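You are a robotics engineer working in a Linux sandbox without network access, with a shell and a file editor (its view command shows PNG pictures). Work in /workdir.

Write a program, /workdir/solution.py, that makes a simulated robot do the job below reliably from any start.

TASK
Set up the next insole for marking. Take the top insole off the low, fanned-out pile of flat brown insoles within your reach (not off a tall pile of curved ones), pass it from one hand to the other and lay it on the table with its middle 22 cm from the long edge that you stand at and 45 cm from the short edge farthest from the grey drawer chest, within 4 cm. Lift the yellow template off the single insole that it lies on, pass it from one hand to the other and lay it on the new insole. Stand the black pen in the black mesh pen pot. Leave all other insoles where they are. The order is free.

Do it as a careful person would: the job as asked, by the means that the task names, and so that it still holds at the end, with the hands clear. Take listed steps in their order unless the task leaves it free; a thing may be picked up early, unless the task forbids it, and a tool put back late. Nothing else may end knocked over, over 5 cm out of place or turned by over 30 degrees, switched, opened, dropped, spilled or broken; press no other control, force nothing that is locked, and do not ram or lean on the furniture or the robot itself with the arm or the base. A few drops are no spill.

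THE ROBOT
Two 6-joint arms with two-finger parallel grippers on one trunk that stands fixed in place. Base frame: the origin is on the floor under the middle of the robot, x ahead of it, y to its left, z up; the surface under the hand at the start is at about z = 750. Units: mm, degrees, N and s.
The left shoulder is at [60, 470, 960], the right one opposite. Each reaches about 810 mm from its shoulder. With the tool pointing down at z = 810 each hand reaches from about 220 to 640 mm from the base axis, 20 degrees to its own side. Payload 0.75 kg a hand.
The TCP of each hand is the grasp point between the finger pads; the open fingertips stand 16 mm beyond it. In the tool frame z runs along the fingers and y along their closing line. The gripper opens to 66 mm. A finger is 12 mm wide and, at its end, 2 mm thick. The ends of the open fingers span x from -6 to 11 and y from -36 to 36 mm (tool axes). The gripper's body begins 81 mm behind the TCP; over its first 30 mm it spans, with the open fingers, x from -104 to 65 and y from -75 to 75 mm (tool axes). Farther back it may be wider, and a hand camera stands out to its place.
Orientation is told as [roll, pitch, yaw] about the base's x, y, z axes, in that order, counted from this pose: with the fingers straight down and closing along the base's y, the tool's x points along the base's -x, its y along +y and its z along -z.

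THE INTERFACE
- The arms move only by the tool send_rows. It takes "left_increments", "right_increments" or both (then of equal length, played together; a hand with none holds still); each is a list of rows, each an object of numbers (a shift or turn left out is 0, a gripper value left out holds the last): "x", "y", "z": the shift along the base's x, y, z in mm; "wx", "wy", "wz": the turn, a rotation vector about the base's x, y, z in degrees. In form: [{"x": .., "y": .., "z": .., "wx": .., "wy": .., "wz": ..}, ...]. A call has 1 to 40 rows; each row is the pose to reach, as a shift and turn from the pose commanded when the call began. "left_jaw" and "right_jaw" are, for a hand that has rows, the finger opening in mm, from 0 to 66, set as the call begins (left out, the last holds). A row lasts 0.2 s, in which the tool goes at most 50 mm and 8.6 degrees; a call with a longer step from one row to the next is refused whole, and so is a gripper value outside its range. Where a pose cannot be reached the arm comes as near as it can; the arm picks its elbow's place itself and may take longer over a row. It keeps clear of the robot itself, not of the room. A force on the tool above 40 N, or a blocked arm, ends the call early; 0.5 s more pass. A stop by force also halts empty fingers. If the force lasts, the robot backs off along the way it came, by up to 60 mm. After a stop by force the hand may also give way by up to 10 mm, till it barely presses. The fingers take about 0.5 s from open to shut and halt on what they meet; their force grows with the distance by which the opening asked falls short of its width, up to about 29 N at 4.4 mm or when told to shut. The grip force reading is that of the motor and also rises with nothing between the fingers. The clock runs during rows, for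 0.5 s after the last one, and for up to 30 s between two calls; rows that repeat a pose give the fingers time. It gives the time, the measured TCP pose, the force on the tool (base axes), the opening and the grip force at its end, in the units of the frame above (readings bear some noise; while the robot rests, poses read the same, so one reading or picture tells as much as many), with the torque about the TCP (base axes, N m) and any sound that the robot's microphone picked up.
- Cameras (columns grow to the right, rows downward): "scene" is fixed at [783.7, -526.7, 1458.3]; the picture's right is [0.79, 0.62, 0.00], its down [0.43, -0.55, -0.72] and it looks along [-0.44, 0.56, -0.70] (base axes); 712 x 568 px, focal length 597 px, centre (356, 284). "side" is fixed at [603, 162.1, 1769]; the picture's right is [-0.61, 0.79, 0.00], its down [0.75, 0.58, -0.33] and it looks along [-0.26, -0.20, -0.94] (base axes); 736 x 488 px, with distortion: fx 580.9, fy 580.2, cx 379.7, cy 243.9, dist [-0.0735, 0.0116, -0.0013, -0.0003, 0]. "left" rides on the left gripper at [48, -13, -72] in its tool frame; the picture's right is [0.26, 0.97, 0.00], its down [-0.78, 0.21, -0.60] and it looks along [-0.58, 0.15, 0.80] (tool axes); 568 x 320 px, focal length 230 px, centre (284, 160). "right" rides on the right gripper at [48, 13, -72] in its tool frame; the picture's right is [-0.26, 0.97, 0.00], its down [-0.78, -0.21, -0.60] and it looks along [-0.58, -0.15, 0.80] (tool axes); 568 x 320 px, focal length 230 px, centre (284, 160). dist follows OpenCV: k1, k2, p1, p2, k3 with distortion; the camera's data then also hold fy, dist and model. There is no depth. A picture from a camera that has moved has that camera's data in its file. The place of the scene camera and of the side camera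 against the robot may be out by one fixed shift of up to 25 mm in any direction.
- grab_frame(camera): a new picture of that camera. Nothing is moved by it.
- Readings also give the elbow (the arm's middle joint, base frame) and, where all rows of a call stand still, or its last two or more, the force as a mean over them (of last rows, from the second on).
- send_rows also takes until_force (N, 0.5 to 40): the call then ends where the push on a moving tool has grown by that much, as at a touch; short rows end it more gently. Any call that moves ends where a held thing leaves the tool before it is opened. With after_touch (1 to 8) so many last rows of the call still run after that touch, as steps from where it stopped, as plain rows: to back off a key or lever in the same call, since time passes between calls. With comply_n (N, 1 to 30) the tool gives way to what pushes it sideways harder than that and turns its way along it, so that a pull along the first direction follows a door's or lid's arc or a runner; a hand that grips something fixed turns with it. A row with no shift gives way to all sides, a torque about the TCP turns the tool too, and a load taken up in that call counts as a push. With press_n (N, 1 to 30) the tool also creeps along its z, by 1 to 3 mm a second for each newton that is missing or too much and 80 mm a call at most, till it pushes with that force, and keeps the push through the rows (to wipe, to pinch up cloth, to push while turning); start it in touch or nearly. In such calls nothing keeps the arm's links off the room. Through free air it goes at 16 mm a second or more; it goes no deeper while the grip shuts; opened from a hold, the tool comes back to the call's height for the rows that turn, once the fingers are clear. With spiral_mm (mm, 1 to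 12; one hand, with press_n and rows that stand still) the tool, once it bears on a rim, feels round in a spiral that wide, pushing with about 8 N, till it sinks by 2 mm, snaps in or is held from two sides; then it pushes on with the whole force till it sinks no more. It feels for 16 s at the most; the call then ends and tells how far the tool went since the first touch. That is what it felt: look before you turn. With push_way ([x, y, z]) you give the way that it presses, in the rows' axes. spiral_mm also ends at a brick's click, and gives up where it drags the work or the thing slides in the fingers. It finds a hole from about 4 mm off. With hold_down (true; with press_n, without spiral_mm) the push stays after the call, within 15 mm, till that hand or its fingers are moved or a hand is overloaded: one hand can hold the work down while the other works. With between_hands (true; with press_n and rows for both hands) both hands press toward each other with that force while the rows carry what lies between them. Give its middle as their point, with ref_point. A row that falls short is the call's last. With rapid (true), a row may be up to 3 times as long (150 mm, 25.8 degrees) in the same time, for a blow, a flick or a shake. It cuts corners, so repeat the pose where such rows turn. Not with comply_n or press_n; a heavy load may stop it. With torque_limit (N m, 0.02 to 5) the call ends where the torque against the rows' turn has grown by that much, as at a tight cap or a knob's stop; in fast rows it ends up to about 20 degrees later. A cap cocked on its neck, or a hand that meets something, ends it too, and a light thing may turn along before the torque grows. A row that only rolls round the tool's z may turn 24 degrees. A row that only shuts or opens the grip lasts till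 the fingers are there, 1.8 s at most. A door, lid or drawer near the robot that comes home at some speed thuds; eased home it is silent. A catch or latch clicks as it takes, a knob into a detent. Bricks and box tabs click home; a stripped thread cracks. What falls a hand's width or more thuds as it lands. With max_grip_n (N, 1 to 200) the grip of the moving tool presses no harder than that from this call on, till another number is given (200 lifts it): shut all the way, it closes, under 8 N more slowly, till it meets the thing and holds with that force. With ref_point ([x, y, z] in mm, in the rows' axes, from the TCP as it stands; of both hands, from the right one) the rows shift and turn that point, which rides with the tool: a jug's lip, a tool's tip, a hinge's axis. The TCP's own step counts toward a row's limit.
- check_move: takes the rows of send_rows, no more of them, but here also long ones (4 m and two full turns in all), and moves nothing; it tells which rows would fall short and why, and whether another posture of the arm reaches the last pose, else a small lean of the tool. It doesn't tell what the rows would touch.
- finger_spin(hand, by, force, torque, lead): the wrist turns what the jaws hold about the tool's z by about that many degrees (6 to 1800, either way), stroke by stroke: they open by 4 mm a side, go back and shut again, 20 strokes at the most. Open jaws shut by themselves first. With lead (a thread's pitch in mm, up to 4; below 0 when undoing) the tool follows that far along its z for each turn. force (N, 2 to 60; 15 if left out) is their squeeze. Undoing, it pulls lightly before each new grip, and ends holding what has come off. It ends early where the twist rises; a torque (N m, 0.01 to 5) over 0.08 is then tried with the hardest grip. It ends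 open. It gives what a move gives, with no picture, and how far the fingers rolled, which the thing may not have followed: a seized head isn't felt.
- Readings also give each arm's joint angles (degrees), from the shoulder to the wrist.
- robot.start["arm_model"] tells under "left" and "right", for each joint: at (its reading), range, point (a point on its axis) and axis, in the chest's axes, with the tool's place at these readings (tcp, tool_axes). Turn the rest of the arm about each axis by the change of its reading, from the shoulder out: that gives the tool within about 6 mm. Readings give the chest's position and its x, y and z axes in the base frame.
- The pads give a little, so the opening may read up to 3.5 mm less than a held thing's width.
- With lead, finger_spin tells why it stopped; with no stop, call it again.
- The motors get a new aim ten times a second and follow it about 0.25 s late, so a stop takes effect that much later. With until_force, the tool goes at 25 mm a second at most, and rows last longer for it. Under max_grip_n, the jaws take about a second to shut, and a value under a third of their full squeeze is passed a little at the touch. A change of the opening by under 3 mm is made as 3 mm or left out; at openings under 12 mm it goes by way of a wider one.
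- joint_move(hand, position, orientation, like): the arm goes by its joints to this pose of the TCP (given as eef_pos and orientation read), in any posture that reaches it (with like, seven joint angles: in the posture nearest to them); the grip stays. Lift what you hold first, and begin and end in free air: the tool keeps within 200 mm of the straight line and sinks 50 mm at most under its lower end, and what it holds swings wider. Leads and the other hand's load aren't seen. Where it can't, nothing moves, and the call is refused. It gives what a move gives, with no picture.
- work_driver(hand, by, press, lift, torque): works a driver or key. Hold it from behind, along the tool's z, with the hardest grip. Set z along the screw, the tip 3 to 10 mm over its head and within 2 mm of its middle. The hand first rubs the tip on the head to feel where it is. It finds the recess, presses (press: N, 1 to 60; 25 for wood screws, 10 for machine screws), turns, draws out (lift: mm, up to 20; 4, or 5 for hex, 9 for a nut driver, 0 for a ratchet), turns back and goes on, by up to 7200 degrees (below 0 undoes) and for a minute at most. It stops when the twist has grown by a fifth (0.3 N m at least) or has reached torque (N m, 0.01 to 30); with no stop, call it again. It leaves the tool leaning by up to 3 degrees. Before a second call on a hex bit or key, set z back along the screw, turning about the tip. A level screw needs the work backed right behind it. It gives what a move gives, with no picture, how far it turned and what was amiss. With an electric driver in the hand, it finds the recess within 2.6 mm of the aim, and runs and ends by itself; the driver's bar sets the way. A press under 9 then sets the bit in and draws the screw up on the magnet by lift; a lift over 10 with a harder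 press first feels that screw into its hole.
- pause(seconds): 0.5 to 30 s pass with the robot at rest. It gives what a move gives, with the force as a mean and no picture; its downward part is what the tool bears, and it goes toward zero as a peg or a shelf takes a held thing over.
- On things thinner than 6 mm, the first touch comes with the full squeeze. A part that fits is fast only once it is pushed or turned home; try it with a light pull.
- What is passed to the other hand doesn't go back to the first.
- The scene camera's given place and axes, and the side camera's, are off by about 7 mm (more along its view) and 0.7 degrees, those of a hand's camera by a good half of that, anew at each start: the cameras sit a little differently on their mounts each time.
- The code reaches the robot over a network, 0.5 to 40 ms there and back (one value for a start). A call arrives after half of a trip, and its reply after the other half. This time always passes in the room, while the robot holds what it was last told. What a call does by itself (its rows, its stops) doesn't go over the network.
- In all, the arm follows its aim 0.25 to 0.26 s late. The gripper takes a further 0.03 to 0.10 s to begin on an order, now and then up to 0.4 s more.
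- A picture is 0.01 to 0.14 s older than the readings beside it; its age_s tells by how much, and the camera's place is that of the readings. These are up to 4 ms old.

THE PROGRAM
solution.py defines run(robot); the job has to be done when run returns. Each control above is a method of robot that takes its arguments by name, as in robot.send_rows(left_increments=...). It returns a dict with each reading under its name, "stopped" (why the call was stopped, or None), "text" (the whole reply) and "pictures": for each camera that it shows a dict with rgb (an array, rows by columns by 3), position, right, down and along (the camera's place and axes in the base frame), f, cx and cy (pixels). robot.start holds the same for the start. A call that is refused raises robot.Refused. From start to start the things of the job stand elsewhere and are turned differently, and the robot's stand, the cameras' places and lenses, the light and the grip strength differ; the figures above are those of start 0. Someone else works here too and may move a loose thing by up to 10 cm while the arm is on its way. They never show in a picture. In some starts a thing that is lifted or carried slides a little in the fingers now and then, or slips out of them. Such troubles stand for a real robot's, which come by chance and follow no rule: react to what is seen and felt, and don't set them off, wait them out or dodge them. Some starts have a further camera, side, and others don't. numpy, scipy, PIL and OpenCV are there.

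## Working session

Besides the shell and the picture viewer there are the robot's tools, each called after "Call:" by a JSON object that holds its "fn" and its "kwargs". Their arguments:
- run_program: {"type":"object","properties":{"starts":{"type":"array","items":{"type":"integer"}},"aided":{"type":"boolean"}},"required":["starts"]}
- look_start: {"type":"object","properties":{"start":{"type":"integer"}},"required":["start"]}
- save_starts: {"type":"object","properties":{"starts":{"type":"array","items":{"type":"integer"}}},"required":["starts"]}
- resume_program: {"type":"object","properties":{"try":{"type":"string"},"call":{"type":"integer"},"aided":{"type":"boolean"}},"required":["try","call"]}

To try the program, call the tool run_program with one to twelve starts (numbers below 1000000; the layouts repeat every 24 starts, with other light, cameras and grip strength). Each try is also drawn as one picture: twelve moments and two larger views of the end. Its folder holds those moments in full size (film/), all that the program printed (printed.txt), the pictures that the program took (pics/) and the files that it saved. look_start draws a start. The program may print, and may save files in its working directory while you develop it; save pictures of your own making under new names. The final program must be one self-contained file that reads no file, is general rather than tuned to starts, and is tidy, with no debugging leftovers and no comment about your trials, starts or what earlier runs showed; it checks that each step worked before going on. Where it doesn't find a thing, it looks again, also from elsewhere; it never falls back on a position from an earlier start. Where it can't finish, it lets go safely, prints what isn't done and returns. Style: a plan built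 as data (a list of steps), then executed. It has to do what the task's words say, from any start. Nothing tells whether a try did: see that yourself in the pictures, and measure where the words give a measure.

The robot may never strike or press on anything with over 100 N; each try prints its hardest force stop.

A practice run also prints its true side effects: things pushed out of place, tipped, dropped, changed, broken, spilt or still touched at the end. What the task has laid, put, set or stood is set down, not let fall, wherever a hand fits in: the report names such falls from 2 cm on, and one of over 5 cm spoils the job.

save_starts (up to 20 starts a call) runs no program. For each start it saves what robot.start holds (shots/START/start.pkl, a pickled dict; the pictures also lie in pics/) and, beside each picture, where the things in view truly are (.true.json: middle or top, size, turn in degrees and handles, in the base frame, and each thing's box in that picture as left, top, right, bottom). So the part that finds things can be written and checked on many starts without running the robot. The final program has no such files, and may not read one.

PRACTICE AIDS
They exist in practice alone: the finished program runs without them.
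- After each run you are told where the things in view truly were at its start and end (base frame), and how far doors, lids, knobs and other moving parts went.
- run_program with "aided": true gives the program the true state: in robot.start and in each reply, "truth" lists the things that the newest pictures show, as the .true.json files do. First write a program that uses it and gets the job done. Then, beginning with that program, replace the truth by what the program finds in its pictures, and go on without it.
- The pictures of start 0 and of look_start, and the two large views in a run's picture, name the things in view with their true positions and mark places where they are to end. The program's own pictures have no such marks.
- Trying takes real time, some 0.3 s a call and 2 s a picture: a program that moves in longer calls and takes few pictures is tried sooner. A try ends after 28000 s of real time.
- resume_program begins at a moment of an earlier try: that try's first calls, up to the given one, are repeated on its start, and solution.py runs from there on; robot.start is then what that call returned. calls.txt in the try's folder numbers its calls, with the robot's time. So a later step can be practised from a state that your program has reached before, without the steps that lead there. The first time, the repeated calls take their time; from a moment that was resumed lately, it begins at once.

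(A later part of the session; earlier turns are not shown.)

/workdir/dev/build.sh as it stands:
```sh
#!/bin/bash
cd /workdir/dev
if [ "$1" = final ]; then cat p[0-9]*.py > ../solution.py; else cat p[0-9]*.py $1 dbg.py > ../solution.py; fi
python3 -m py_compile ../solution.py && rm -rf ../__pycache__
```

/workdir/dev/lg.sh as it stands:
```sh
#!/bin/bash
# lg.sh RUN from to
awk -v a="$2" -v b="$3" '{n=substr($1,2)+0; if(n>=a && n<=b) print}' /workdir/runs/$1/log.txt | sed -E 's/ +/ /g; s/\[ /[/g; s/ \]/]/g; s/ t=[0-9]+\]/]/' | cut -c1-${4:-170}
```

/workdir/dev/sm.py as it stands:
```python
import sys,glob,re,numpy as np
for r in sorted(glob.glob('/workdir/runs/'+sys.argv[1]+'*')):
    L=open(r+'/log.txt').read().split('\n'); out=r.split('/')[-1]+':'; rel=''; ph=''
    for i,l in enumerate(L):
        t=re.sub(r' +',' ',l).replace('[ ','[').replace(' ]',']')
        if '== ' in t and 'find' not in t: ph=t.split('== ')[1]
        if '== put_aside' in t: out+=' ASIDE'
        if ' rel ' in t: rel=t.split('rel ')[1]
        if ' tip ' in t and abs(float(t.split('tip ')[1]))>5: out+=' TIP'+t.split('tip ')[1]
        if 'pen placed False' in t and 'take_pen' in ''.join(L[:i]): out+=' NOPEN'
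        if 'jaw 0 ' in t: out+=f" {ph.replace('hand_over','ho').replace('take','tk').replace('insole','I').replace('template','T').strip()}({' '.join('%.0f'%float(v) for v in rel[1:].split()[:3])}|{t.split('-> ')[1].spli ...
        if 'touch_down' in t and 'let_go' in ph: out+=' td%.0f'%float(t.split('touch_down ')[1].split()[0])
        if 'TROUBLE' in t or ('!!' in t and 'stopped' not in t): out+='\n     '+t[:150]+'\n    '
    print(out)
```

Call:
{"fn": "run_program", "kwargs": {"starts": [113,114,115,116,117,118,119,120,121,122,123,124]}}

```text
start 113: the program ran to its end; ended at 295 s after 201 calls; force stops 0; side effects: none; picture: runs/030_start113/film.png
truly, at the start (base frame, mm): right insole middle [510.0, 311.0, 796.0], turned 0.0 degrees; table marking spot top [600.0, 30.0, 750.0], turned -90.0 degrees; left marking template middle [415.0, 175.0, 759.0], turned -5.0 degrees; pen middle [424.0, -42.0, 755.0], turned -63.0 degrees; pen pot middle [604.0, -214.0, 799.0], turned 108.0 degrees; left insole middle [451.0, 197.0, 755.0], turned -3.0 degrees; left insole middle [510.0, 314.0, 790.0], turned 0.0 degrees; left insole middle [510.0, 319.0, 784.0], turned 0.0 degrees; left insole middle [510.0, 326.0, 778.0], turned 0.0 degrees; left insole middle [510.0, 333.0, 773.0], turned 0.0 degrees; left insole middle [510.0, 340.0, 767.0], turned 0.0 degrees; left insole middle [510.0, 347.0, 761.0], turned 0.0 degrees; left insole middle [510.0, 354.0, 756.0], turned 0.0 degrees
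truly, at the end (base frame, mm): right insole middle [564.0, 6.0, 756.0], turned 11.0 degrees; table marking spot top [600.0, 30.0, 750.0], turned -90.0 degrees; left marking template middle [569.0, 10.0, 760.0], turned 9.0 degrees; pen middle [608.0, -206.0, 816.0], turned 42.0 degrees; pen pot middle [604.0, -214.0, 799.0], turned 108.0 degrees; left insole middle [451.0, 193.0, 755.0], turned -1.0 degrees; left insole middle [509.0, 317.0, 790.0], turned -2.0 degrees; left insole middle [510.0, 320.0, 784.0], turned 0.0 degrees; left insole middle [510.0, 327.0, 779.0], turned 0.0 degrees; left insole middle [510.0, 333.0, 773.0], turned 0.0 degrees; left insole middle [510.0, 340.0, 767.0], turned 0.0 degrees; left insole middle [510.0, 347.0, 761.0], turned 0.0 degrees; left insole middle [510.0, 354.0, 756.0], turned 0.0 degrees; wedge insole middle [776.0, 68.0, 790.0], turned -100.0 degrees; paper slip middle [775.0, -60.0, 751.0], its own corners [[738.0, -35.0, 750.0], [738.0, -85.0, 750.0], [812.0, -85.0, 750.0], [812.0, -35.0, 750.0]], 100% lying open; wedge insole middle [787.0, 62.0, 812.0], turned -102.0 degrees
Trying to lay the insole on the marking place: the left arm was stopped: stopped in row 1 (left hand): the held thing left the tool; the commanded pose is now the measured one
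All done.
calls 201 pics 66 t 293.9

start 114: the program ran to its end; ended at 291 s after 193 calls; force stops 0; side effects: none; picture: runs/030_start114/film.png
truly, at the start (base frame, mm): right insole middle [560.0, 261.0, 796.0], turned 0.0 degrees; table marking spot top [650.0, -20.0, 750.0], turned -90.0 degrees; left marking template middle [465.0, 125.0, 759.0], turned -5.0 degrees; pen middle [474.0, -92.0, 755.0], turned -63.0 degrees; pen pot middle [752.0, -224.0, 799.0], turned 128.0 degrees
truly, at the end (base frame, mm): right insole middle [605.0, -52.0, 756.0], turned 11.0 degrees; table marking spot top [650.0, -20.0, 750.0], turned -90.0 degrees; left marking template middle [610.0, -49.0, 760.0], turned 10.0 degrees; pen middle [757.0, -231.0, 816.0], turned -23.0 degrees; pen pot middle [752.0, -224.0, 799.0], turned 128.0 degrees; left insole middle [502.0, 139.0, 755.0], turned 0.0 degrees; left insole middle [560.0, 266.0, 790.0], turned -1.0 degrees; left insole middle [560.0, 269.0, 784.0], turned 0.0 degrees; left insole middle [560.0, 276.0, 779.0], turned 0.0 degrees; left insole middle [560.0, 283.0, 773.0], turned 0.0 degrees; left insole middle [560.0, 290.0, 767.0], turned 0.0 degrees; left insole middle [560.0, 297.0, 761.0], turned 0.0 degrees; left insole middle [560.0, 304.0, 756.0], turned 0.0 degrees; wedge insole middle [826.0, 18.0, 790.0], turned -100.0 degrees; wedge insole middle [837.0, 12.0, 812.0], turned -102.0 degrees; paper slip middle [825.0, -110.0, 751.0], its own corners [[788.0, -85.0, 750.0], [788.0, -135.0, 750.0], [862.0, -135.0, 750.0], [862.0, -85.0, 750.0]], 100% lying open
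Trying to lay the template on the insole: the left arm was stopped: stopped in row 9 (left hand): the held thing left the tool; the commanded pose is now the measured one
All done.
calls 193 pics 62 t 290.1

start 115: the program ran to its end; ended at 242 s after 160 calls; force stops 0; side effects: none; picture: runs/030_start115/film.png
truly, at the start (base frame, mm): right insole middle [560.0, 211.0, 796.0], turned 0.0 degrees; table marking spot top [650.0, -70.0, 750.0], turned -90.0 degrees; left marking template middle [465.0, 75.0, 759.0], turned -5.0 degrees; pen middle [474.0, -142.0, 755.0], turned -63.0 degrees; pen pot middle [662.0, -287.0, 799.0], turned 73.0 degrees; left insole middle [501.0, 97.0, 755.0], turned -3.0 degrees; left insole middle [560.0, 214.0, 790.0], turned 0.0 degrees; left insole middle [560.0, 219.0, 784.0], turned 0.0 degrees; left insole middle [560.0, 226.0, 778.0], turned 0.0 degrees; left insole middle [560.0, 233.0, 773.0], turned 0.0 degrees; left insole middle [560.0, 240.0, 767.0], turned 0.0 degrees; left insole middle [560.0, 247.0, 761.0], turned 0.0 degrees; left insole middle [560.0, 254.0, 756.0], turned 0.0 degrees
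truly, at the end (base frame, mm): right insole middle [610.0, -102.0, 756.0], turned 10.0 degrees; table marking spot top [650.0, -70.0, 750.0], turned -90.0 degrees; left marking template middle [615.0, -98.0, 760.0], turned 10.0 degrees; pen middle [670.0, -289.0, 816.0], turned -24.0 degrees; pen pot middle [662.0, -287.0, 799.0], turned 73.0 degrees; left insole middle [501.0, 91.0, 755.0], turned -2.0 degrees; wedge insole middle [826.0, -32.0, 790.0], turned -100.0 degrees; wedge insole middle [837.0, -38.0, 812.0], turned -102.0 degrees; wedge insole middle [833.0, -31.0, 797.0], turned -101.0 degrees; wedge insole middle [822.0, -21.0, 774.0], turned -98.0 degrees; wedge insole middle [844.0, -36.0, 820.0], turned -101.0 degrees; wedge insole middle [850.0, -41.0, 835.0], turned -103.0 degrees; wedge insole middle [830.0, -29.0, 782.0], turned -96.0 degrees; wedge insole middle [840.0, -34.0, 805.0], turned -98.0 degrees; paper slip middle [825.0, -160.0, 751.0], its own corners [[788.0, -135.0, 750.0], [788.0, -185.0, 750.0], [862.0, -185.0, 750.0], [862.0, -135.0, 750.0]], 100% lying open; wedge insole middle [819.0, -20.0, 759.0], turned -97.0 degrees
All done.
calls 160 pics 52 t 241.6

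start 116: the program ran to its end; ended at 243 s after 164 calls; force stops 0; side effects: none; picture: runs/030_start116/film.png
truly, at the start (base frame, mm): right insole middle [410.0, 211.0, 796.0], turned 0.0 degrees; table marking spot top [500.0, -70.0, 750.0], turned -90.0 degrees; left marking template middle [315.0, 75.0, 759.0], turned -5.0 degrees; pen middle [324.0, -142.0, 755.0], turned -63.0 degrees; pen pot middle [445.0, -288.0, 799.0], turned -123.0 degrees; left insole middle [351.0, 97.0, 755.0], turned -3.0 degrees; left insole middle [410.0, 214.0, 790.0], turned 0.0 degrees; left insole middle [410.0, 219.0, 784.0], turned 0.0 degrees; left insole middle [410.0, 226.0, 778.0], turned 0.0 degrees; left insole middle [410.0, 233.0, 773.0], turned 0.0 degrees; left insole middle [410.0, 240.0, 767.0], turned 0.0 degrees; left insole middle [410.0, 247.0, 761.0], turned 0.0 degrees; left insole middle [410.0, 254.0, 756.0], turned 0.0 degrees; wedge insole middle [687.0, -38.0, 812.0], turned -102.0 degrees; wedge insole middle [700.0, -41.0, 835.0], turned -103.0 degrees; wedge insole middle [694.0, -36.0, 820.0], turned -101.0 degrees
truly, at the end (base frame, mm): right insole middle [475.0, -106.0, 756.0], turned 10.0 degrees; table marking spot top [500.0, -70.0, 750.0], turned -90.0 degrees; left marking template middle [481.0, -98.0, 761.0], turned 9.0 degrees; pen middle [453.0, -288.0, 815.0], turned -8.0 degrees; pen pot middle [445.0, -288.0, 799.0], turned -123.0 degrees; left insole middle [351.0, 90.0, 755.0], turned -1.0 degrees; left insole middle [410.0, 217.0, 790.0], turned -1.0 degrees; left insole middle [410.0, 220.0, 784.0], turned 0.0 degrees; left insole middle [410.0, 227.0, 779.0], turned 0.0 degrees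; left insole middle [410.0, 233.0, 773.0], turned 0.0 degrees; left insole middle [410.0, 240.0, 767.0], turned 0.0 degrees; left insole middle [410.0, 247.0, 761.0], turned 0.0 degrees; left insole middle [410.0, 254.0, 756.0], turned 0.0 degrees; wedge insole middle [676.0, -32.0, 790.0], turned -100.0 degrees; wedge insole middle [687.0, -38.0, 812.0], turned -102.0 degrees; wedge insole middle [683.0, -31.0, 797.0], turned -101.0 degrees
All done.
calls 164 pics 54 t 242.4

start 117: the program ran to its end; ended at 240 s after 161 calls; force stops 0; side effects: none; picture: runs/030_start117/film.png
truly, at the start (base frame, mm): right insole middle [510.0, 311.0, 796.0], turned 0.0 degrees; table marking spot top [600.0, 30.0, 750.0], turned -90.0 degrees; left marking template middle [415.0, 175.0, 759.0], turned -5.0 degrees; pen middle [424.0, -42.0, 755.0], turned -63.0 degrees; pen pot middle [543.0, -199.0, 799.0], turned -131.0 degrees; left insole middle [451.0, 197.0, 755.0], turned -3.0 degrees; left insole middle [510.0, 314.0, 790.0], turned 0.0 degrees; left insole middle [510.0, 319.0, 784.0], turned 0.0 degrees; left insole middle [510.0, 326.0, 778.0], turned 0.0 degrees; left insole middle [510.0, 333.0, 773.0], turned 0.0 degrees; left insole middle [510.0, 340.0, 767.0], turned 0.0 degrees; left insole middle [510.0, 347.0, 761.0], turned 0.0 degrees; left insole middle [510.0, 354.0, 756.0], turned 0.0 degrees
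truly, at the end (base frame, mm): right insole middle [571.0, 6.0, 756.0], turned 12.0 degrees; table marking spot top [600.0, 30.0, 750.0], turned -90.0 degrees; left marking template middle [575.0, 10.0, 760.0], turned 11.0 degrees; pen middle [550.0, -202.0, 816.0], turned -22.0 degrees; pen pot middle [543.0, -199.0, 799.0], turned -131.0 degrees; left insole middle [451.0, 190.0, 755.0], turned -2.0 degrees; left insole middle [509.0, 317.0, 790.0], turned -1.0 degrees; left insole middle [510.0, 319.0, 784.0], turned 0.0 degrees; left insole middle [510.0, 326.0, 779.0], turned 0.0 degrees; left insole middle [510.0, 333.0, 773.0], turned 0.0 degrees; left insole middle [510.0, 340.0, 767.0], turned 0.0 degrees; left insole middle [510.0, 347.0, 761.0], turned 0.0 degrees; left insole middle [510.0, 354.0, 756.0], turned 0.0 degrees; wedge insole middle [776.0, 68.0, 790.0], turned -100.0 degrees; wedge insole middle [787.0, 62.0, 812.0], turned -102.0 degrees; paper slip middle [775.0, -60.0, 751.0], its own corners [[738.0, -35.0, 750.0], [738.0, -85.0, 750.0], [812.0, -85.0, 750.0], [812.0, -35.0, 750.0]], 100% lying open
All done.
calls 161 pics 53 t 239.0

start 118: the program ran to its end; ended at 246 s after 164 calls; force stops 0; side effects: none; picture: runs/030_start118/film.png
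truly, at the start (base frame, mm): right insole middle [410.0, 261.0, 796.0], turned 0.0 degrees; table marking spot top [500.0, -20.0, 750.0], turned -90.0 degrees; left marking template middle [315.0, 125.0, 759.0], turned -5.0 degrees; pen middle [324.0, -92.0, 755.0], turned -63.0 degrees; pen pot middle [538.0, -237.0, 799.0], turned -45.0 degrees; left insole middle [351.0, 147.0, 755.0], turned -3.0 degrees; left insole middle [410.0, 264.0, 790.0], turned 0.0 degrees; left insole middle [410.0, 269.0, 784.0], turned 0.0 degrees; left insole middle [410.0, 276.0, 778.0], turned 0.0 degrees; left insole middle [410.0, 283.0, 773.0], turned 0.0 degrees; left insole middle [410.0, 290.0, 767.0], turned 0.0 degrees; left insole middle [410.0, 297.0, 761.0], turned 0.0 degrees; left insole middle [410.0, 304.0, 756.0], turned 0.0 degrees
truly, at the end (base frame, mm): right insole middle [477.0, -49.0, 756.0], turned 11.0 degrees; table marking spot top [500.0, -20.0, 750.0], turned -90.0 degrees; left marking template middle [485.0, -47.0, 761.0], turned 10.0 degrees; pen middle [545.0, -240.0, 815.0], turned -17.0 degrees; pen pot middle [538.0, -237.0, 799.0], turned -45.0 degrees; left insole middle [351.0, 138.0, 755.0], turned -3.0 degrees; left insole middle [409.0, 267.0, 790.0], turned -1.0 degrees; left insole middle [410.0, 270.0, 784.0], turned 0.0 degrees; left insole middle [410.0, 277.0, 779.0], turned 0.0 degrees; left insole middle [410.0, 284.0, 773.0], turned 0.0 degrees; left insole middle [410.0, 290.0, 767.0], turned 0.0 degrees; left insole middle [410.0, 297.0, 761.0], turned 0.0 degrees; left insole middle [410.0, 304.0, 756.0], turned 0.0 degrees; wedge insole middle [676.0, 18.0, 790.0], turned -100.0 degrees; wedge insole middle [687.0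, 12.0, 812.0], turned -102.0 degrees; wedge insole middle [683.0, 19.0, 797.0], turned -101.0 degrees
All done.
calls 164 pics 54 t 245.1

start 119: the program ran to its end; ended at 241 s after 163 calls; force stops 0; side effects: none; picture: runs/030_start119/film.png
truly, at the start (base frame, mm): right insole middle [410.0, 261.0, 796.0], turned 0.0 degrees; table marking spot top [500.0, -20.0, 750.0], turned -90.0 degrees; left marking template middle [315.0, 125.0, 759.0], turned -5.0 degrees; pen middle [324.0, -92.0, 755.0], turned -63.0 degrees; pen pot middle [515.0, -254.0, 799.0], turned -2.0 degrees; left insole middle [351.0, 147.0, 755.0], turned -3.0 degrees; left insole middle [410.0, 264.0, 790.0], turned 0.0 degrees; left insole middle [410.0, 269.0, 784.0], turned 0.0 degrees; left insole middle [410.0, 276.0, 778.0], turned 0.0 degrees; left insole middle [410.0, 283.0, 773.0], turned 0.0 degrees; left insole middle [410.0, 290.0, 767.0], turned 0.0 degrees; left insole middle [410.0, 297.0, 761.0], turned 0.0 degrees; left insole middle [410.0, 304.0, 756.0], turned 0.0 degrees
truly, at the end (base frame, mm): right insole middle [467.0, -60.0, 756.0], turned 11.0 degrees; table marking spot top [500.0, -20.0, 750.0], turned -90.0 degrees; left marking template middle [474.0, -57.0, 761.0], turned 9.0 degrees; pen middle [521.0, -258.0, 815.0], turned -30.0 degrees; pen pot middle [515.0, -254.0, 799.0], turned -2.0 degrees; left insole middle [350.0, 141.0, 755.0], turned -1.0 degrees; left insole middle [410.0, 265.0, 790.0], turned 0.0 degrees; left insole middle [410.0, 269.0, 784.0], turned 0.0 degrees; left insole middle [410.0, 276.0, 779.0], turned 0.0 degrees; left insole middle [410.0, 283.0, 773.0], turned 0.0 degrees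; left insole middle [410.0, 290.0, 767.0], turned 0.0 degrees; left insole middle [410.0, 297.0, 761.0], turned 0.0 degrees; left insole middle [410.0, 304.0, 756.0], turned 0.0 degrees; wedge insole middle [687.0, 12.0, 812.0], turned -102.0 degrees; wedge insole middle [676.0, 18.0, 790.0], turned -100.0 degrees; wedge insole middle [683.0, 19.0, 797.0], turned -101.0 degrees
All done.
calls 163 pics 54 t 240.0

start 120: the program ran to its end; ended at 239 s after 158 calls; force stops 0; side effects: none; picture: runs/030_start120/film.png
truly, at the start (base frame, mm): right insole middle [410.0, 261.0, 796.0], turned 0.0 degrees; table marking spot top [500.0, -20.0, 750.0], turned -90.0 degrees; left marking template middle [315.0, 125.0, 759.0], turned -5.0 degrees; pen middle [324.0, -92.0, 755.0], turned -63.0 degrees; pen pot middle [584.0, -209.0, 799.0], turned -66.0 degrees; left insole middle [351.0, 147.0, 755.0], turned -3.0 degrees; left insole middle [410.0, 264.0, 790.0], turned 0.0 degrees; left insole middle [410.0, 269.0, 784.0], turned 0.0 degrees; left insole middle [410.0, 276.0, 778.0], turned 0.0 degrees; left insole middle [410.0, 283.0, 773.0], turned 0.0 degrees; left insole middle [410.0, 290.0, 767.0], turned 0.0 degrees; left insole middle [410.0, 297.0, 761.0], turned 0.0 degrees; left insole middle [410.0, 304.0, 756.0], turned 0.0 degrees; wedge insole middle [700.0, 9.0, 835.0], turned -103.0 degrees; wedge insole middle [687.0, 12.0, 812.0], turned -102.0 degrees; wedge insole middle [709.0, 3.0, 842.0], turned -103.0 degrees
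truly, at the end (base frame, mm): right insole middle [483.0, -53.0, 756.0], turned 13.0 degrees; table marking spot top [500.0, -20.0, 750.0], turned -90.0 degrees; left marking template middle [487.0, -50.0, 760.0], turned 12.0 degrees; pen middle [591.0, -211.0, 815.0], turned -8.0 degrees; pen pot middle [584.0, -209.0, 799.0], turned -66.0 degrees; left insole middle [350.0, 140.0, 755.0], turned -2.0 degrees; left insole middle [410.0, 267.0, 790.0], turned -1.0 degrees; left insole middle [410.0, 270.0, 784.0], turned 0.0 degrees; left insole middle [410.0, 277.0, 779.0], turned 0.0 degrees; left insole middle [410.0, 284.0, 773.0], turned 0.0 degrees; left insole middle [410.0, 290.0, 767.0], turned 0.0 degrees; left insole middle [410.0, 297.0, 761.0], turned 0.0 degrees; left insole middle [410.0, 304.0, 756.0], turned 0.0 degrees; wedge insole middle [687.0, 12.0, 812.0], turned -102.0 degrees; wedge insole middle [676.0, 18.0, 790.0], turned -100.0 degrees; wedge insole middle [683.0, 19.0, 797.0], turned -101.0 degrees
All done.
calls 158 pics 52 t 238.1

start 121: the program ran to its end; ended at 246 s after 166 calls; force stops 0; side effects: none; picture: runs/030_start121/film.png
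truly, at the start (base frame, mm): right insole middle [460.0, 211.0, 796.0], turned 0.0 degrees; table marking spot top [550.0, -70.0, 750.0], turned -90.0 degrees; left marking template middle [365.0, 75.0, 759.0], turned -5.0 degrees; pen middle [374.0, -142.0, 755.0], turned -63.0 degrees; pen pot middle [554.0, -266.0, 799.0], turned -175.0 degrees; left insole middle [401.0, 97.0, 755.0], turned -3.0 degrees; left insole middle [460.0, 214.0, 790.0], turned 0.0 degrees; left insole middle [460.0, 219.0, 784.0], turned 0.0 degrees; left insole middle [460.0, 226.0, 778.0], turned 0.0 degrees; left insole middle [460.0, 233.0, 773.0], turned 0.0 degrees; left insole middle [460.0, 240.0, 767.0], turned 0.0 degrees; left insole middle [460.0, 247.0, 761.0], turned 0.0 degrees; left insole middle [460.0, 254.0, 756.0], turned 0.0 degrees
truly, at the end (base frame, mm): right insole middle [513.0, -113.0, 756.0], turned 8.0 degrees; table marking spot top [550.0, -70.0, 750.0], turned -90.0 degrees; left marking template middle [517.0, -107.0, 760.0], turned 7.0 degrees; pen middle [562.0, -267.0, 816.0], turned -6.0 degrees; pen pot middle [554.0, -266.0, 799.0], turned -175.0 degrees; left insole middle [401.0, 91.0, 755.0], turned -1.0 degrees; left insole middle [460.0, 217.0, 790.0], turned -1.0 degrees; left insole middle [460.0, 220.0, 784.0], turned 0.0 degrees; left insole middle [460.0, 226.0, 779.0], turned 0.0 degrees; left insole middle [460.0, 233.0, 773.0], turned 0.0 degrees; left insole middle [460.0, 240.0, 767.0], turned 0.0 degrees; left insole middle [460.0, 247.0, 761.0], turned 0.0 degrees; left insole middle [460.0, 254.0, 756.0], turned 0.0 degrees; wedge insole middle [726.0, -32.0, 790.0], turned -100.0 degrees; wedge insole middle [737.0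, -38.0, 812.0], turned -102.0 degrees; wedge insole middle [733.0, -31.0, 797.0], turned -101.0 degrees
All done.
calls 166 pics 55 t 245.1

start 122: the program ran to its end; ended at 253 s after 167 calls; force stops 0; side effects: none; picture: runs/030_start122/film.png
truly, at the start (base frame, mm): right insole middle [410.0, 261.0, 796.0], turned 0.0 degrees; table marking spot top [500.0, -20.0, 750.0], turned -90.0 degrees; left marking template middle [315.0, 125.0, 759.0], turned -5.0 degrees; pen middle [324.0, -92.0, 755.0], turned -63.0 degrees; pen pot middle [554.0, -214.0, 799.0], turned -69.0 degrees; left insole middle [351.0, 147.0, 755.0], turned -3.0 degrees; left insole middle [410.0, 264.0, 790.0], turned 0.0 degrees; left insole middle [410.0, 269.0, 784.0], turned 0.0 degrees; left insole middle [410.0, 276.0, 778.0], turned 0.0 degrees; left insole middle [410.0, 283.0, 773.0], turned 0.0 degrees; left insole middle [410.0, 290.0, 767.0], turned 0.0 degrees; left insole middle [410.0, 297.0, 761.0], turned 0.0 degrees; left insole middle [410.0, 304.0, 756.0], turned 0.0 degrees; wedge insole middle [687.0, 12.0, 812.0], turned -102.0 degrees; wedge insole middle [700.0, 9.0, 835.0], turned -103.0 degrees; wedge insole middle [694.0, 14.0, 820.0], turned -101.0 degrees
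truly, at the end (base frame, mm): right insole middle [456.0, -54.0, 756.0], turned 10.0 degrees; table marking spot top [500.0, -20.0, 750.0], turned -90.0 degrees; left marking template middle [460.0, -50.0, 760.0], turned 10.0 degrees; pen middle [561.0, -211.0, 816.0], turned -2.0 degrees; pen pot middle [554.0, -214.0, 799.0], turned -69.0 degrees; left insole middle [350.0, 141.0, 755.0], turned -1.0 degrees; left insole middle [410.0, 267.0, 790.0], turned -1.0 degrees; left insole middle [410.0, 270.0, 784.0], turned 0.0 degrees; left insole middle [410.0, 277.0, 779.0], turned 0.0 degrees; left insole middle [410.0, 283.0, 773.0], turned 0.0 degrees; left insole middle [410.0, 290.0, 767.0], turned 0.0 degrees; left insole middle [410.0, 297.0, 761.0], turned 0.0 degrees; left insole middle [410.0, 304.0, 756.0], turned 0.0 degrees; wedge insole middle [676.0, 18.0, 790.0], turned -100.0 degrees; wedge insole middle [687.0, 12.0, 812.0], turned -102.0 degrees; wedge insole middle [683.0, 19.0, 797.0], turned -101.0 degrees
All done.
calls 167 pics 56 t 252.1

start 123: the program ran to its end; ended at 237 s after 158 calls; force stops 0; side effects: none; picture: runs/030_start123/film.png
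truly, at the start (base frame, mm): right insole middle [410.0, 261.0, 796.0], turned 0.0 degrees; table marking spot top [500.0, -20.0, 750.0], turned -90.0 degrees; left marking template middle [315.0, 125.0, 759.0], turned -5.0 degrees; pen middle [324.0, -92.0, 755.0], turned -63.0 degrees; pen pot middle [486.0, -268.0, 799.0], turned 95.0 degrees; left insole middle [351.0, 147.0, 755.0], turned -3.0 degrees; left insole middle [410.0, 264.0, 790.0], turned 0.0 degrees; left insole middle [410.0, 269.0, 784.0], turned 0.0 degrees; left insole middle [410.0, 276.0, 778.0], turned 0.0 degrees; left insole middle [410.0, 283.0, 773.0], turned 0.0 degrees; left insole middle [410.0, 290.0, 767.0], turned 0.0 degrees; left insole middle [410.0, 297.0, 761.0], turned 0.0 degrees; left insole middle [410.0, 304.0, 756.0], turned 0.0 degrees; wedge insole middle [687.0, 12.0, 812.0], turned -102.0 degrees; wedge insole middle [700.0, 9.0, 835.0], turned -103.0 degrees; wedge insole middle [676.0, 18.0, 790.0], turned -100.0 degrees
truly, at the end (base frame, mm): right insole middle [472.0, -39.0, 756.0], turned 7.0 degrees; table marking spot top [500.0, -20.0, 750.0], turned -90.0 degrees; left marking template middle [480.0, -41.0, 760.0], turned 10.0 degrees; pen middle [492.0, -276.0, 816.0], turned -8.0 degrees; pen pot middle [486.0, -268.0, 799.0], turned 95.0 degrees; left insole middle [350.0, 139.0, 755.0], turned -3.0 degrees; left insole middle [411.0, 267.0, 790.0], turned -1.0 degrees; left insole middle [410.0, 270.0, 784.0], turned 0.0 degrees; left insole middle [410.0, 277.0, 779.0], turned 0.0 degrees; left insole middle [410.0, 284.0, 773.0], turned 0.0 degrees; left insole middle [410.0, 290.0, 767.0], turned 0.0 degrees; left insole middle [410.0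, 297.0, 761.0], turned 0.0 degrees; left insole middle [410.0, 304.0, 756.0], turned 0.0 degrees; wedge insole middle [676.0, 18.0, 790.0], turned -100.0 degrees; wedge insole middle [687.0, 12.0, 812.0], turned -102.0 degrees; wedge insole middle [683.0, 19.0, 797.0], turned -101.0 degrees
All done.
calls 158 pics 52 t 236.5

start 124: the program ran to its end; ended at 243 s after 163 calls; force stops 0; side effects: none; picture: runs/030_start124/film.png
truly, at the start (base frame, mm): right insole middle [510.0, 311.0, 796.0], turned 0.0 degrees; table marking spot top [600.0, 30.0, 750.0], turned -90.0 degrees; left marking template middle [415.0, 175.0, 759.0], turned -5.0 degrees; pen middle [424.0, -42.0, 755.0], turned -63.0 degrees; pen pot middle [622.0, -220.0, 799.0], turned 66.0 degrees; left insole middle [451.0, 197.0, 755.0], turned -3.0 degrees; left insole middle [510.0, 314.0, 790.0], turned 0.0 degrees; left insole middle [510.0, 319.0, 784.0], turned 0.0 degrees; left insole middle [510.0, 326.0, 778.0], turned 0.0 degrees; left insole middle [510.0, 333.0, 773.0], turned 0.0 degrees; left insole middle [510.0, 340.0, 767.0], turned 0.0 degrees; left insole middle [510.0, 347.0, 761.0], turned 0.0 degrees; left insole middle [510.0, 354.0, 756.0], turned 0.0 degrees
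truly, at the end (base frame, mm): right insole middle [568.0, -11.0, 756.0], turned 8.0 degrees; table marking spot top [600.0, 30.0, 750.0], turned -90.0 degrees; left marking template middle [575.0, -6.0, 761.0], turned 7.0 degrees; pen middle [630.0, -218.0, 815.0], turned 2.0 degrees; pen pot middle [622.0, -220.0, 799.0], turned 66.0 degrees; left insole middle [451.0, 192.0, 755.0], turned -1.0 degrees; left insole middle [510.0, 317.0, 790.0], turned -1.0 degrees; left insole middle [510.0, 320.0, 784.0], turned 0.0 degrees; left insole middle [510.0, 327.0, 779.0], turned 0.0 degrees; left insole middle [510.0, 333.0, 773.0], turned 0.0 degrees; left insole middle [510.0, 340.0, 767.0], turned 0.0 degrees; left insole middle [510.0, 347.0, 761.0], turned 0.0 degrees; left insole middle [510.0, 354.0, 756.0], turned 0.0 degrees; paper slip middle [775.0, -60.0, 751.0], its own corners [[738.0, -35.0, 750.0], [738.0, -85.0, 750.0], [812.0, -85.0, 750.0], [812.0, -35.0, 750.0]], 100% lying open; wedge insole middle [776.0, 68.0, 790.0], turned -100.0 degrees; wedge insole middle [787.0, 62.0, 812.0], turned -102.0 degrees
All done.
calls 163 pics 54 t 241.8
```

```bash
cd /workdir/dev && python3 sm.py 030 | cut -c1-260; echo; grep -n "TROUBLE" /workdir/runs/030_start113/log.txt /workdir/runs/030_start114/log.txt | cut -c1-200; cat /workdir/runs/030_start113/printed.txt
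```

```text
030_start113: tk_pen(-52 1 14|8.2) td15 tk I(-46 -2 -1|42.3) TIP16.4
     [82 t=120] TROUBLE the left arm was stopped: stopped in row 1 (left hand): the held thing left the tool; the commanded pose is now the measured one
     tk I(-50 -3 3|40.0) ho I(-101 -2 -4|35.5) td2 tk T(-22 0 6|34.3) ho T(-89 1 2|38.9) td6
030_start114: tk_pen(-52 -1 16|8.1) td5 tk I(-48 -2 0|40.8) ho I(-100 -2 -4|36.4) td4 tk T(-23 2 7|34.1)
     [131 t=197] TROUBLE the left arm was stopped: stopped in row 9 (left hand): the held thing left the tool; the commanded pose is now the measured one
     tk T(-21 5 6|34.3) ho T(-89 2 1|38.9) td8
030_start115: tk_pen(-50 3 12|8.2) td12 tk I(-48 -2 1|40.0) ho I(-100 -2 -4|35.6) td6 tk T(-23 2 7|34.2) ho T(-88 -0 1|38.9) td5
030_start116: tk_pen(-53 -0 16|8.2) td16 tk I(-44 -2 1|41.8) ho I(-98 -1 -3|36.1) td5 tk T(-18 1 7|35.3) ho T(-90 -1 0|38.9) td8
030_start117: tk_pen(-52 0 13|8.1) td9 tk I(-47 -2 2|41.4) ho I(-97 -2 -4|36.6) td1 tk T(-23 2 7|34.0) ho T(-87 -0 1|38.9) td8
030_start118: tk_pen(-53 -0 14|8.2) td16 tk I(-47 -2 -1|39.6) TIP6.8 ho I(-97 -2 -4|35.3) td0 tk T(-20 2 7|34.6) ho T(-88 0 -1|38.9) td5
030_start119: tk_pen(-53 0 15|8.3) td16 tk I(-48 -2 -1|43.2) ho I(-99 -2 -4|37.1) td4 tk T(-21 3 7|34.6) ho T(-88 2 0|39.2) td9
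030_start120: tk_pen(-54 2 12|8.1) td14 tk I(-48 -2 -0|41.2) ho I(-99 -1 -1|35.9) td-0 tk T(-22 2 7|34.3) ho T(-87 2 0|38.9) td9
030_start121: tk_pen(-52 -0 13|8.2) td14 tk I(-44 -2 0|41.8) ho I(-96 -2 -4|36.3) td3 tk T(-19 2 7|34.9) ho T(-86 1 2|38.9) td10
030_start122: tk_pen(-51 0 14|8.1) td10 tk I(-48 -2 -1|39.3) ho I(-97 -1 -4|35.6) td3 tk T(-21 2 7|34.6) ho T(-87 1 -1|39.0) td4
030_start123: tk_pen(-52 -0 13|8.2) td16 tk I(-46 -2 -0|40.0) ho I(-100 -1 -3|35.2) td3 tk T(-22 1 7|34.4) ho T(-88 0 -1|38.9) td5
030_start124: tk_pen(-53 3 11|8.2) td10 tk I(-46 -2 1|39.1) ho I(-98 -1 -3|35.3) td5 tk T(-22 1 7|34.4) ho T(-88 1 -0|39.0) td6

/workdir/runs/030_start113/log.txt:126:[82 t=120] TROUBLE the left arm was stopped: stopped in row 1 (left hand): the held thing left the tool; the commanded pose is now the measured one
/workdir/runs/030_start114/log.txt:210:[131 t=197] TROUBLE the left arm was stopped: stopped in row 9 (left hand): the held thing left the tool; the commanded pose is now the measured one
Trying to lay the insole on the marking place: the left arm was stopped: stopped in row 1 (left hand): the held thing left the tool; the commanded pose is now the measured one
All done.
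calls 201 pics 66 t 293.9
```

View /workdir/runs/030_start113/film.png

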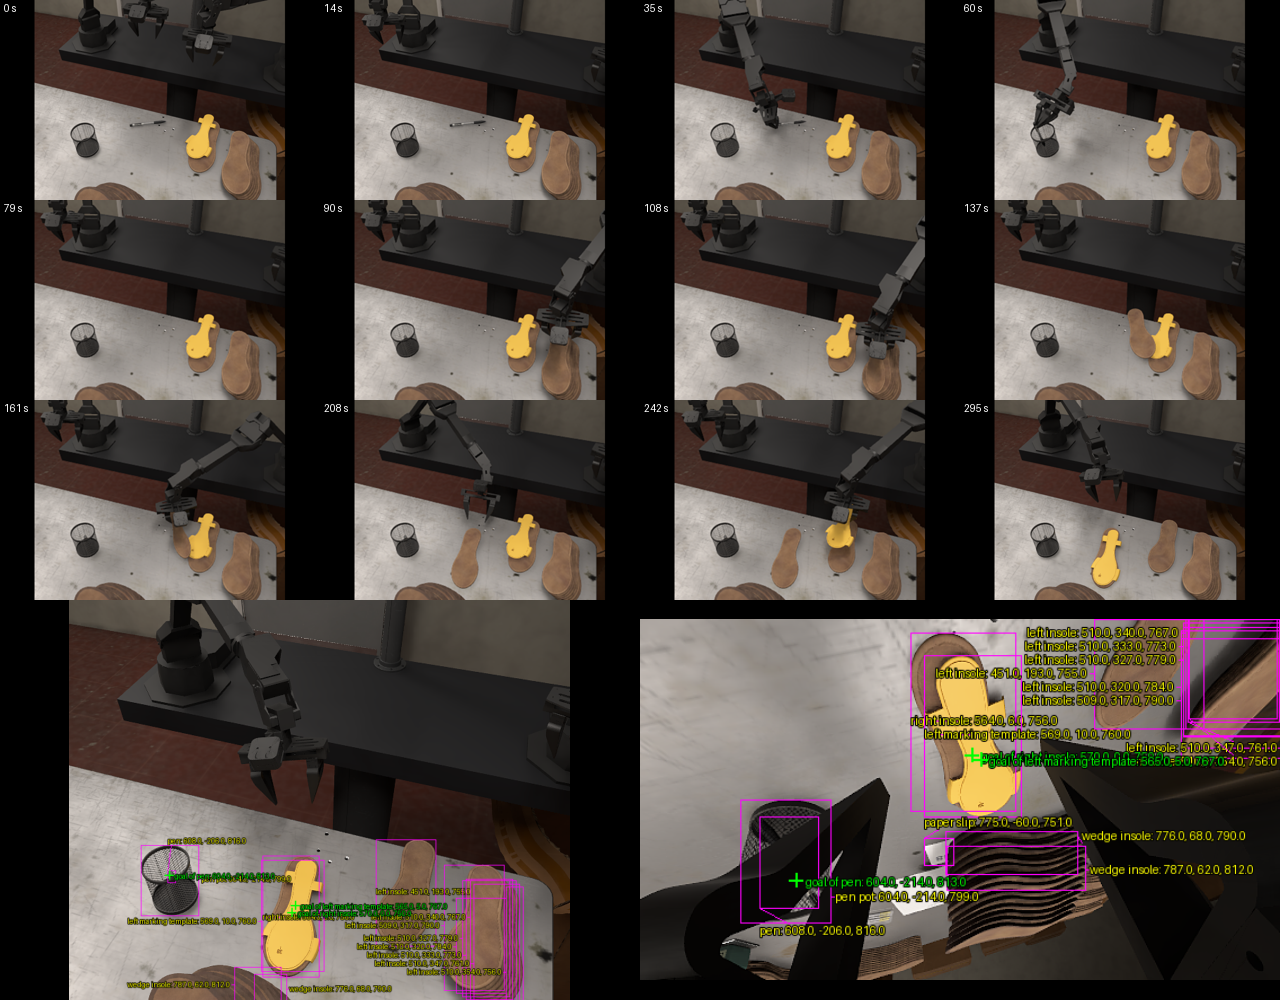

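```bash
cd /workdir/dev && ./lg.sh 030_start113 70 90 190; echo ------; ./lg.sh 030_start114 124 136 190
```

```text
[73] touch_down 12.8 False [468.7 306.5 805.7 7.5 5.7 1.] steps 3.2/5 5.6/6 7.7/6 10.1/5 12.6/7 12.8/-5
[74] fit ins pic 74 [508.8 310.6 791.5 -0.6 0.3 0.6] d [-0.1 0. -0.4 0.1 -0.1 0.] q=0.96
[74] rel [-46.5 -1.8 -1.3 8. 5.3 0.4]
[75] l jaw 0 -> 42.3 23.5 moved [0.4 -0.1 1.3 -0.1 0.1 -0.1]
[76] l move 55 -> [468.9 306.3 862.1 7.4 5.7 0.9] err [1.4 0.1 -1.3 0.2 0.3 -0.1] F [-2.1, 1.2, -9.6] op 40.6
[76] == hand_over insole
[77] l move 0 -> [470.2 306.4 860.8 7.6 6. 0.7] err [0.3 -0.2 0.6 -0.1 -0.1 0.] F [0.8, 0.0, -8.9] op 40.6
[78] l move 247 -> [393.6 72. 860.3 7. 6.7 20.3] err [-0.2 1.8 -5.9 1.5 -0.4 -0.1] F [-14.0, 17.5, -0.7] op 39.4
[79] l move 26 -> [393.6 72. 828.4 7. 6.7 20.3] err [1.2 -1.1 5. 0.3 -0.3 0.] F [3.4, -5.8, 6.2] op 39.3
[80] l move 5 -> [393.6 72. 828.4 7. 6.7 20.3] err [-0.3 0.5 -0.8 0.2 0.1 0.1] F [0.1, -1.6, 4.8] op 38.9
[81] fit ins pic 81 [431. 91.3 812.3 -1.1 2.1 23.6] d [1.7 1.5 0.1 -1.6 1.8 3.5] q=0.26
[81] fit ins pic 81 [426.2 91.4 802.1 -0.9 10.1 24.8] d [-1.7 1.3 -4.7 -0.3 3.2 3.8] q=0.34
[81] fit ins pic 81 [422.1 89.9 797.5 -8.5 14.6 26.2] d [-3.8 -0.3 -4. -5.7 -0.2 5.] q=0.58
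[81] fit ins pic 81 [421.7 89.4 798.3 -7.9 15. 26.] d [-1.1 -0.6 2.4 -2.2 -7.1 3.9] q=0.54
[81] fit ins pic 81 [429.1 89.1 815.8 1.4 -6.5 19.] d [-1. -0.2 -1.9 -0.1 0.3 -0.] q=0.14
[81] tip 16.4
[82] !! stopped stopped in row 1 (left hand): the held thing left the tool; the commanded pose is now the measured one
[82] TEXT t: 120.2 | left_eef_pos: [391.7, 75.4, 823.4] | left_orientation: [9.6, 4.8, 18.4] | left_force: [5.6, -6.1, 0.4] | left_torque: [0.3, 0.16, -0.04] | left_opening: 0.0 | left_grasp
[82] TROUBLE the left arm was stopped: stopped in row 1 (left hand): the held thing left the tool; the commanded pose is now the measured one
[82] l move 42 -> [395.9 72.8 785.5 5.7 14.1 19.7] err [-2.8 0.6 38.1 2.5 -6.8 -0.] F [5.6, -6.1, 0.4] op 0.0
[82] == recover
[83] r jaw None -> 45.2 0.1 moved [-2.7 -1.4 0.8 0.1 0. -0.2]
[84] r jaw 66 -> 66.0 0.0 moved [-0.1 0. -0.1 -0. -0. -0.]
[85] l jaw None -> 0.0 22.6 moved [-0.1 0.3 -0.4 0.1 0. -0.]
[86] l jaw 66 -> 66.0 0.1 moved [0. 0.3 -0.2 -0. 0.1 0.1]
[87] l move 50 -> [400.1 69.1 872.2 7. 7.1 20.4] err [-0.7 -1. -4.2 0.4 0.2 -0.2] F [-3.3, 3.4, -8.3] op 66.0
[88] l move 60 -> [399.4 68. 928. 7.5 7.2 20.2] err [1.9 -1.6 1.6 -0.1 -0. -0.3] F [-4.4, 5.1, -9.5] op 66.0
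[89] l move 350 -> [320.8 400.1 1000. -0. -0. -15.] err [1.1 -2.3 13.8 -1.9 0.2 0.4] F [13.7, -5.1, 2.2] op 66.0
[89] == find_goal
[89] goal [569.9 -0.5 750. 0. 0. 0.2]
[89] == check_insole
[89] == find left insole
[90] l move 352 -> [344.1 60.2 916. 0. -0. 20.] err [-3.1 2. -12.7 1.7 0.7 -0.3] F [-12.4, 19.7, -3.0] op 66.0
------
[124] fit tpl pic 124 [467.9 128.2 754.5 3. -0.2 -5.] d [0.2 0.2 -0. 0.1 -0. -0.] q=0.92
[124] rel [-22.8 1.9 10. -0.6 5.4 -0.]
[125] l move 3 -> [451.3 130.4 777.1 2.6 5.2 -4.9] err [-0.3 -0.1 -0.4 -0. -0. 0.1] F [4.2, -4.0, 4.7] op 51.0
[128] touch_down 4.1 True [451.1 129.8 776. 2.6 5.2 -4.6] steps 3.4/5 3.9/7 4.8/10 4.1/-3
[129] fit tpl pic 129 [468.2 127.9 753.8 3. -0.5 -5.] d [0.2 -0.3 -0.7 0.1 -0.2 -0.] q=0.93
[129] rel [-22.9 1.7 7.1 -0.7 5.6 0.2]
[130] l jaw 0 -> 34.1 33.2 moved [0.9 -0.6 0.9 -0. -0.3 -0.]
[131] !! stopped stopped in row 9 (left hand): the held thing left the tool; the commanded pose is now the measured one
[131] TEXT t: 196.7 | left_eef_pos: [450.1, 130.0, 828.1] | left_orientation: [2.0, 7.9, -5.8] | left_force: [1.5, -1.7, 0.3] | left_torque: [-0.01, 0.13, -0.02] | left_opening: 0.0 | left_g
[131] TROUBLE the left arm was stopped: stopped in row 9 (left hand): the held thing left the tool; the commanded pose is now the measured one
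[131] l move 55 -> [452.2 129.4 832.2 2.6 4.9 -4.7] err [0.6 -0.8 -4.1 0.1 0.3 0.1] F [1.5, -1.7, 0.3] op 0.0
[131] == recover
[132] r jaw None -> 65.7 0.0 moved [-2.3 -1.2 0.2 -0.1 0.1 0.]
[133] r jaw 66 -> 65.7 0.1 moved [0. -0. -0.1 -0. -0. -0.]
[134] l jaw None -> 0.0 24.5 moved [-0.1 0.1 -0.3 0.1 0.1 -0.]
[135] l jaw 66 -> 65.8 0.1 moved [0.2 -0.3 0.3 -0. -0.1 -0.]
[136] l move 50 -> [457.3 125.8 877.9 2.7 5.1 -4.6] err [-0.3 -0.9 -4.8 0.3 0.3 -0.2] F [-2.9, 3.3, -8.5] op 65.8
```

```bash
cd /workdir/dev && ./build.sh final && cd /workdir && wc -l solution.py && grep -nE "open\(|pickle|truth|_ST|log\(\*|development|time\.sleep|import " solution.py; echo "--- long lines:"; awk 'length > 120 {print NR}' solution.py; echo "--- comments:"; grep -n "#" solution.py | cut -c1-150; python3 -m pyflakes solution.py 2>&1 | head; md5sum solution.py; sed -n 100,106p solution.py; sed -n 234,242p solution.py
```

```text
1260 solution.py
9:import contextlib
10:import copy
11:import itertools
12:from collections import Counter, namedtuple
13:from dataclasses import dataclass
15:import cv2
16:import numpy as np
17:from scipy import ndimage
18:from scipy.interpolate import CubicSpline
19:from scipy.spatial.transform import Rotation
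--- long lines:
--- comments:
22:# ---------------------------------------------------------------- poses
104:# ---------------------------------------------------------------- pictures
239:# ---------------------------------------------------------------- flat things, found by their outline
429:# ---------------------------------------------------------------- the arms
503:        # The joints' readings are out by a skew, which mostly turns the tool and hardly shifts it where it works.
651:# ---------------------------------------------------------------- the job
689:# Where the fingertips go in a piece's frame, how deep they may and how deep they must get, and the hand's leans.
698:    heights: tuple          # at which it may lie, the likeliest first
699:    reach: float            # from the shoulder, within which it is looked for
700:    view: np.ndarray        # the tool's pose, in its frame, for a good look
701:    enough: float           # the share of its outline that proves it found
702:    plumb: float = ANY      # how nearly level it lies
703:    width: float = 0.0      # where the fingers take it
704:    held: tuple = ()        # the least and the most that the fingers open when they have it
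705:    pinches: tuple = ()     # how it is picked up before it has changed hands, and after
706:    heel: tuple = ()        # where it is taken from the other hand
711:    mishaps: int = 0        # since it was last gripped
747:    # ------------------------------------------------------------ choosing ways
789:    # ------------------------------------------------------------ finding things
890:    # ------------------------------------------------------------ holding things
956:    # ------------------------------------------------------------ the pen
1032:    # ------------------------------------------------------------ the insole and the template
1168:    # ------------------------------------------------------------ after trouble
1216:# ---------------------------------------------------------------- the plan
python3.13: No module named pyflakes
66dc5bfffb899ff378a43aae8d2e2ad4  solution.py
def ramp(value, zero, one):
    return np.clip((value - zero) / (one - zero), 0.0, 1.0)


# ---------------------------------------------------------------- pictures

def camera_pose(data):

def trust(gaps, reach):
    """Weights that let far edges count little."""
    return 1 / (1 + (gaps / max(0.6, reach / 2.5)) ** 2) ** 2 / max(0.7, reach / 2) ** 2

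# ---------------------------------------------------------------- flat things, found by their outline

class Outline:
    """The rim of a thing in its own frame: its length along x, z up from the plane that it rests on.
```

```bash
cd /workdir/dev && sed -i '1i\\' p3_shape.py && ./build.sh final && sed -n 235,242p ../solution.py && md5sum ../solution.py
```

```text
def trust(gaps, reach):
    """Weights that let far edges count little."""
    return 1 / (1 + (gaps / max(0.6, reach / 2.5)) ** 2) ** 2 / max(0.7, reach / 2) ** 2


# ---------------------------------------------------------------- flat things, found by their outline

class Outline:
857f03d57d8bcf4e66a3910a6676c3d3  ../solution.py
```

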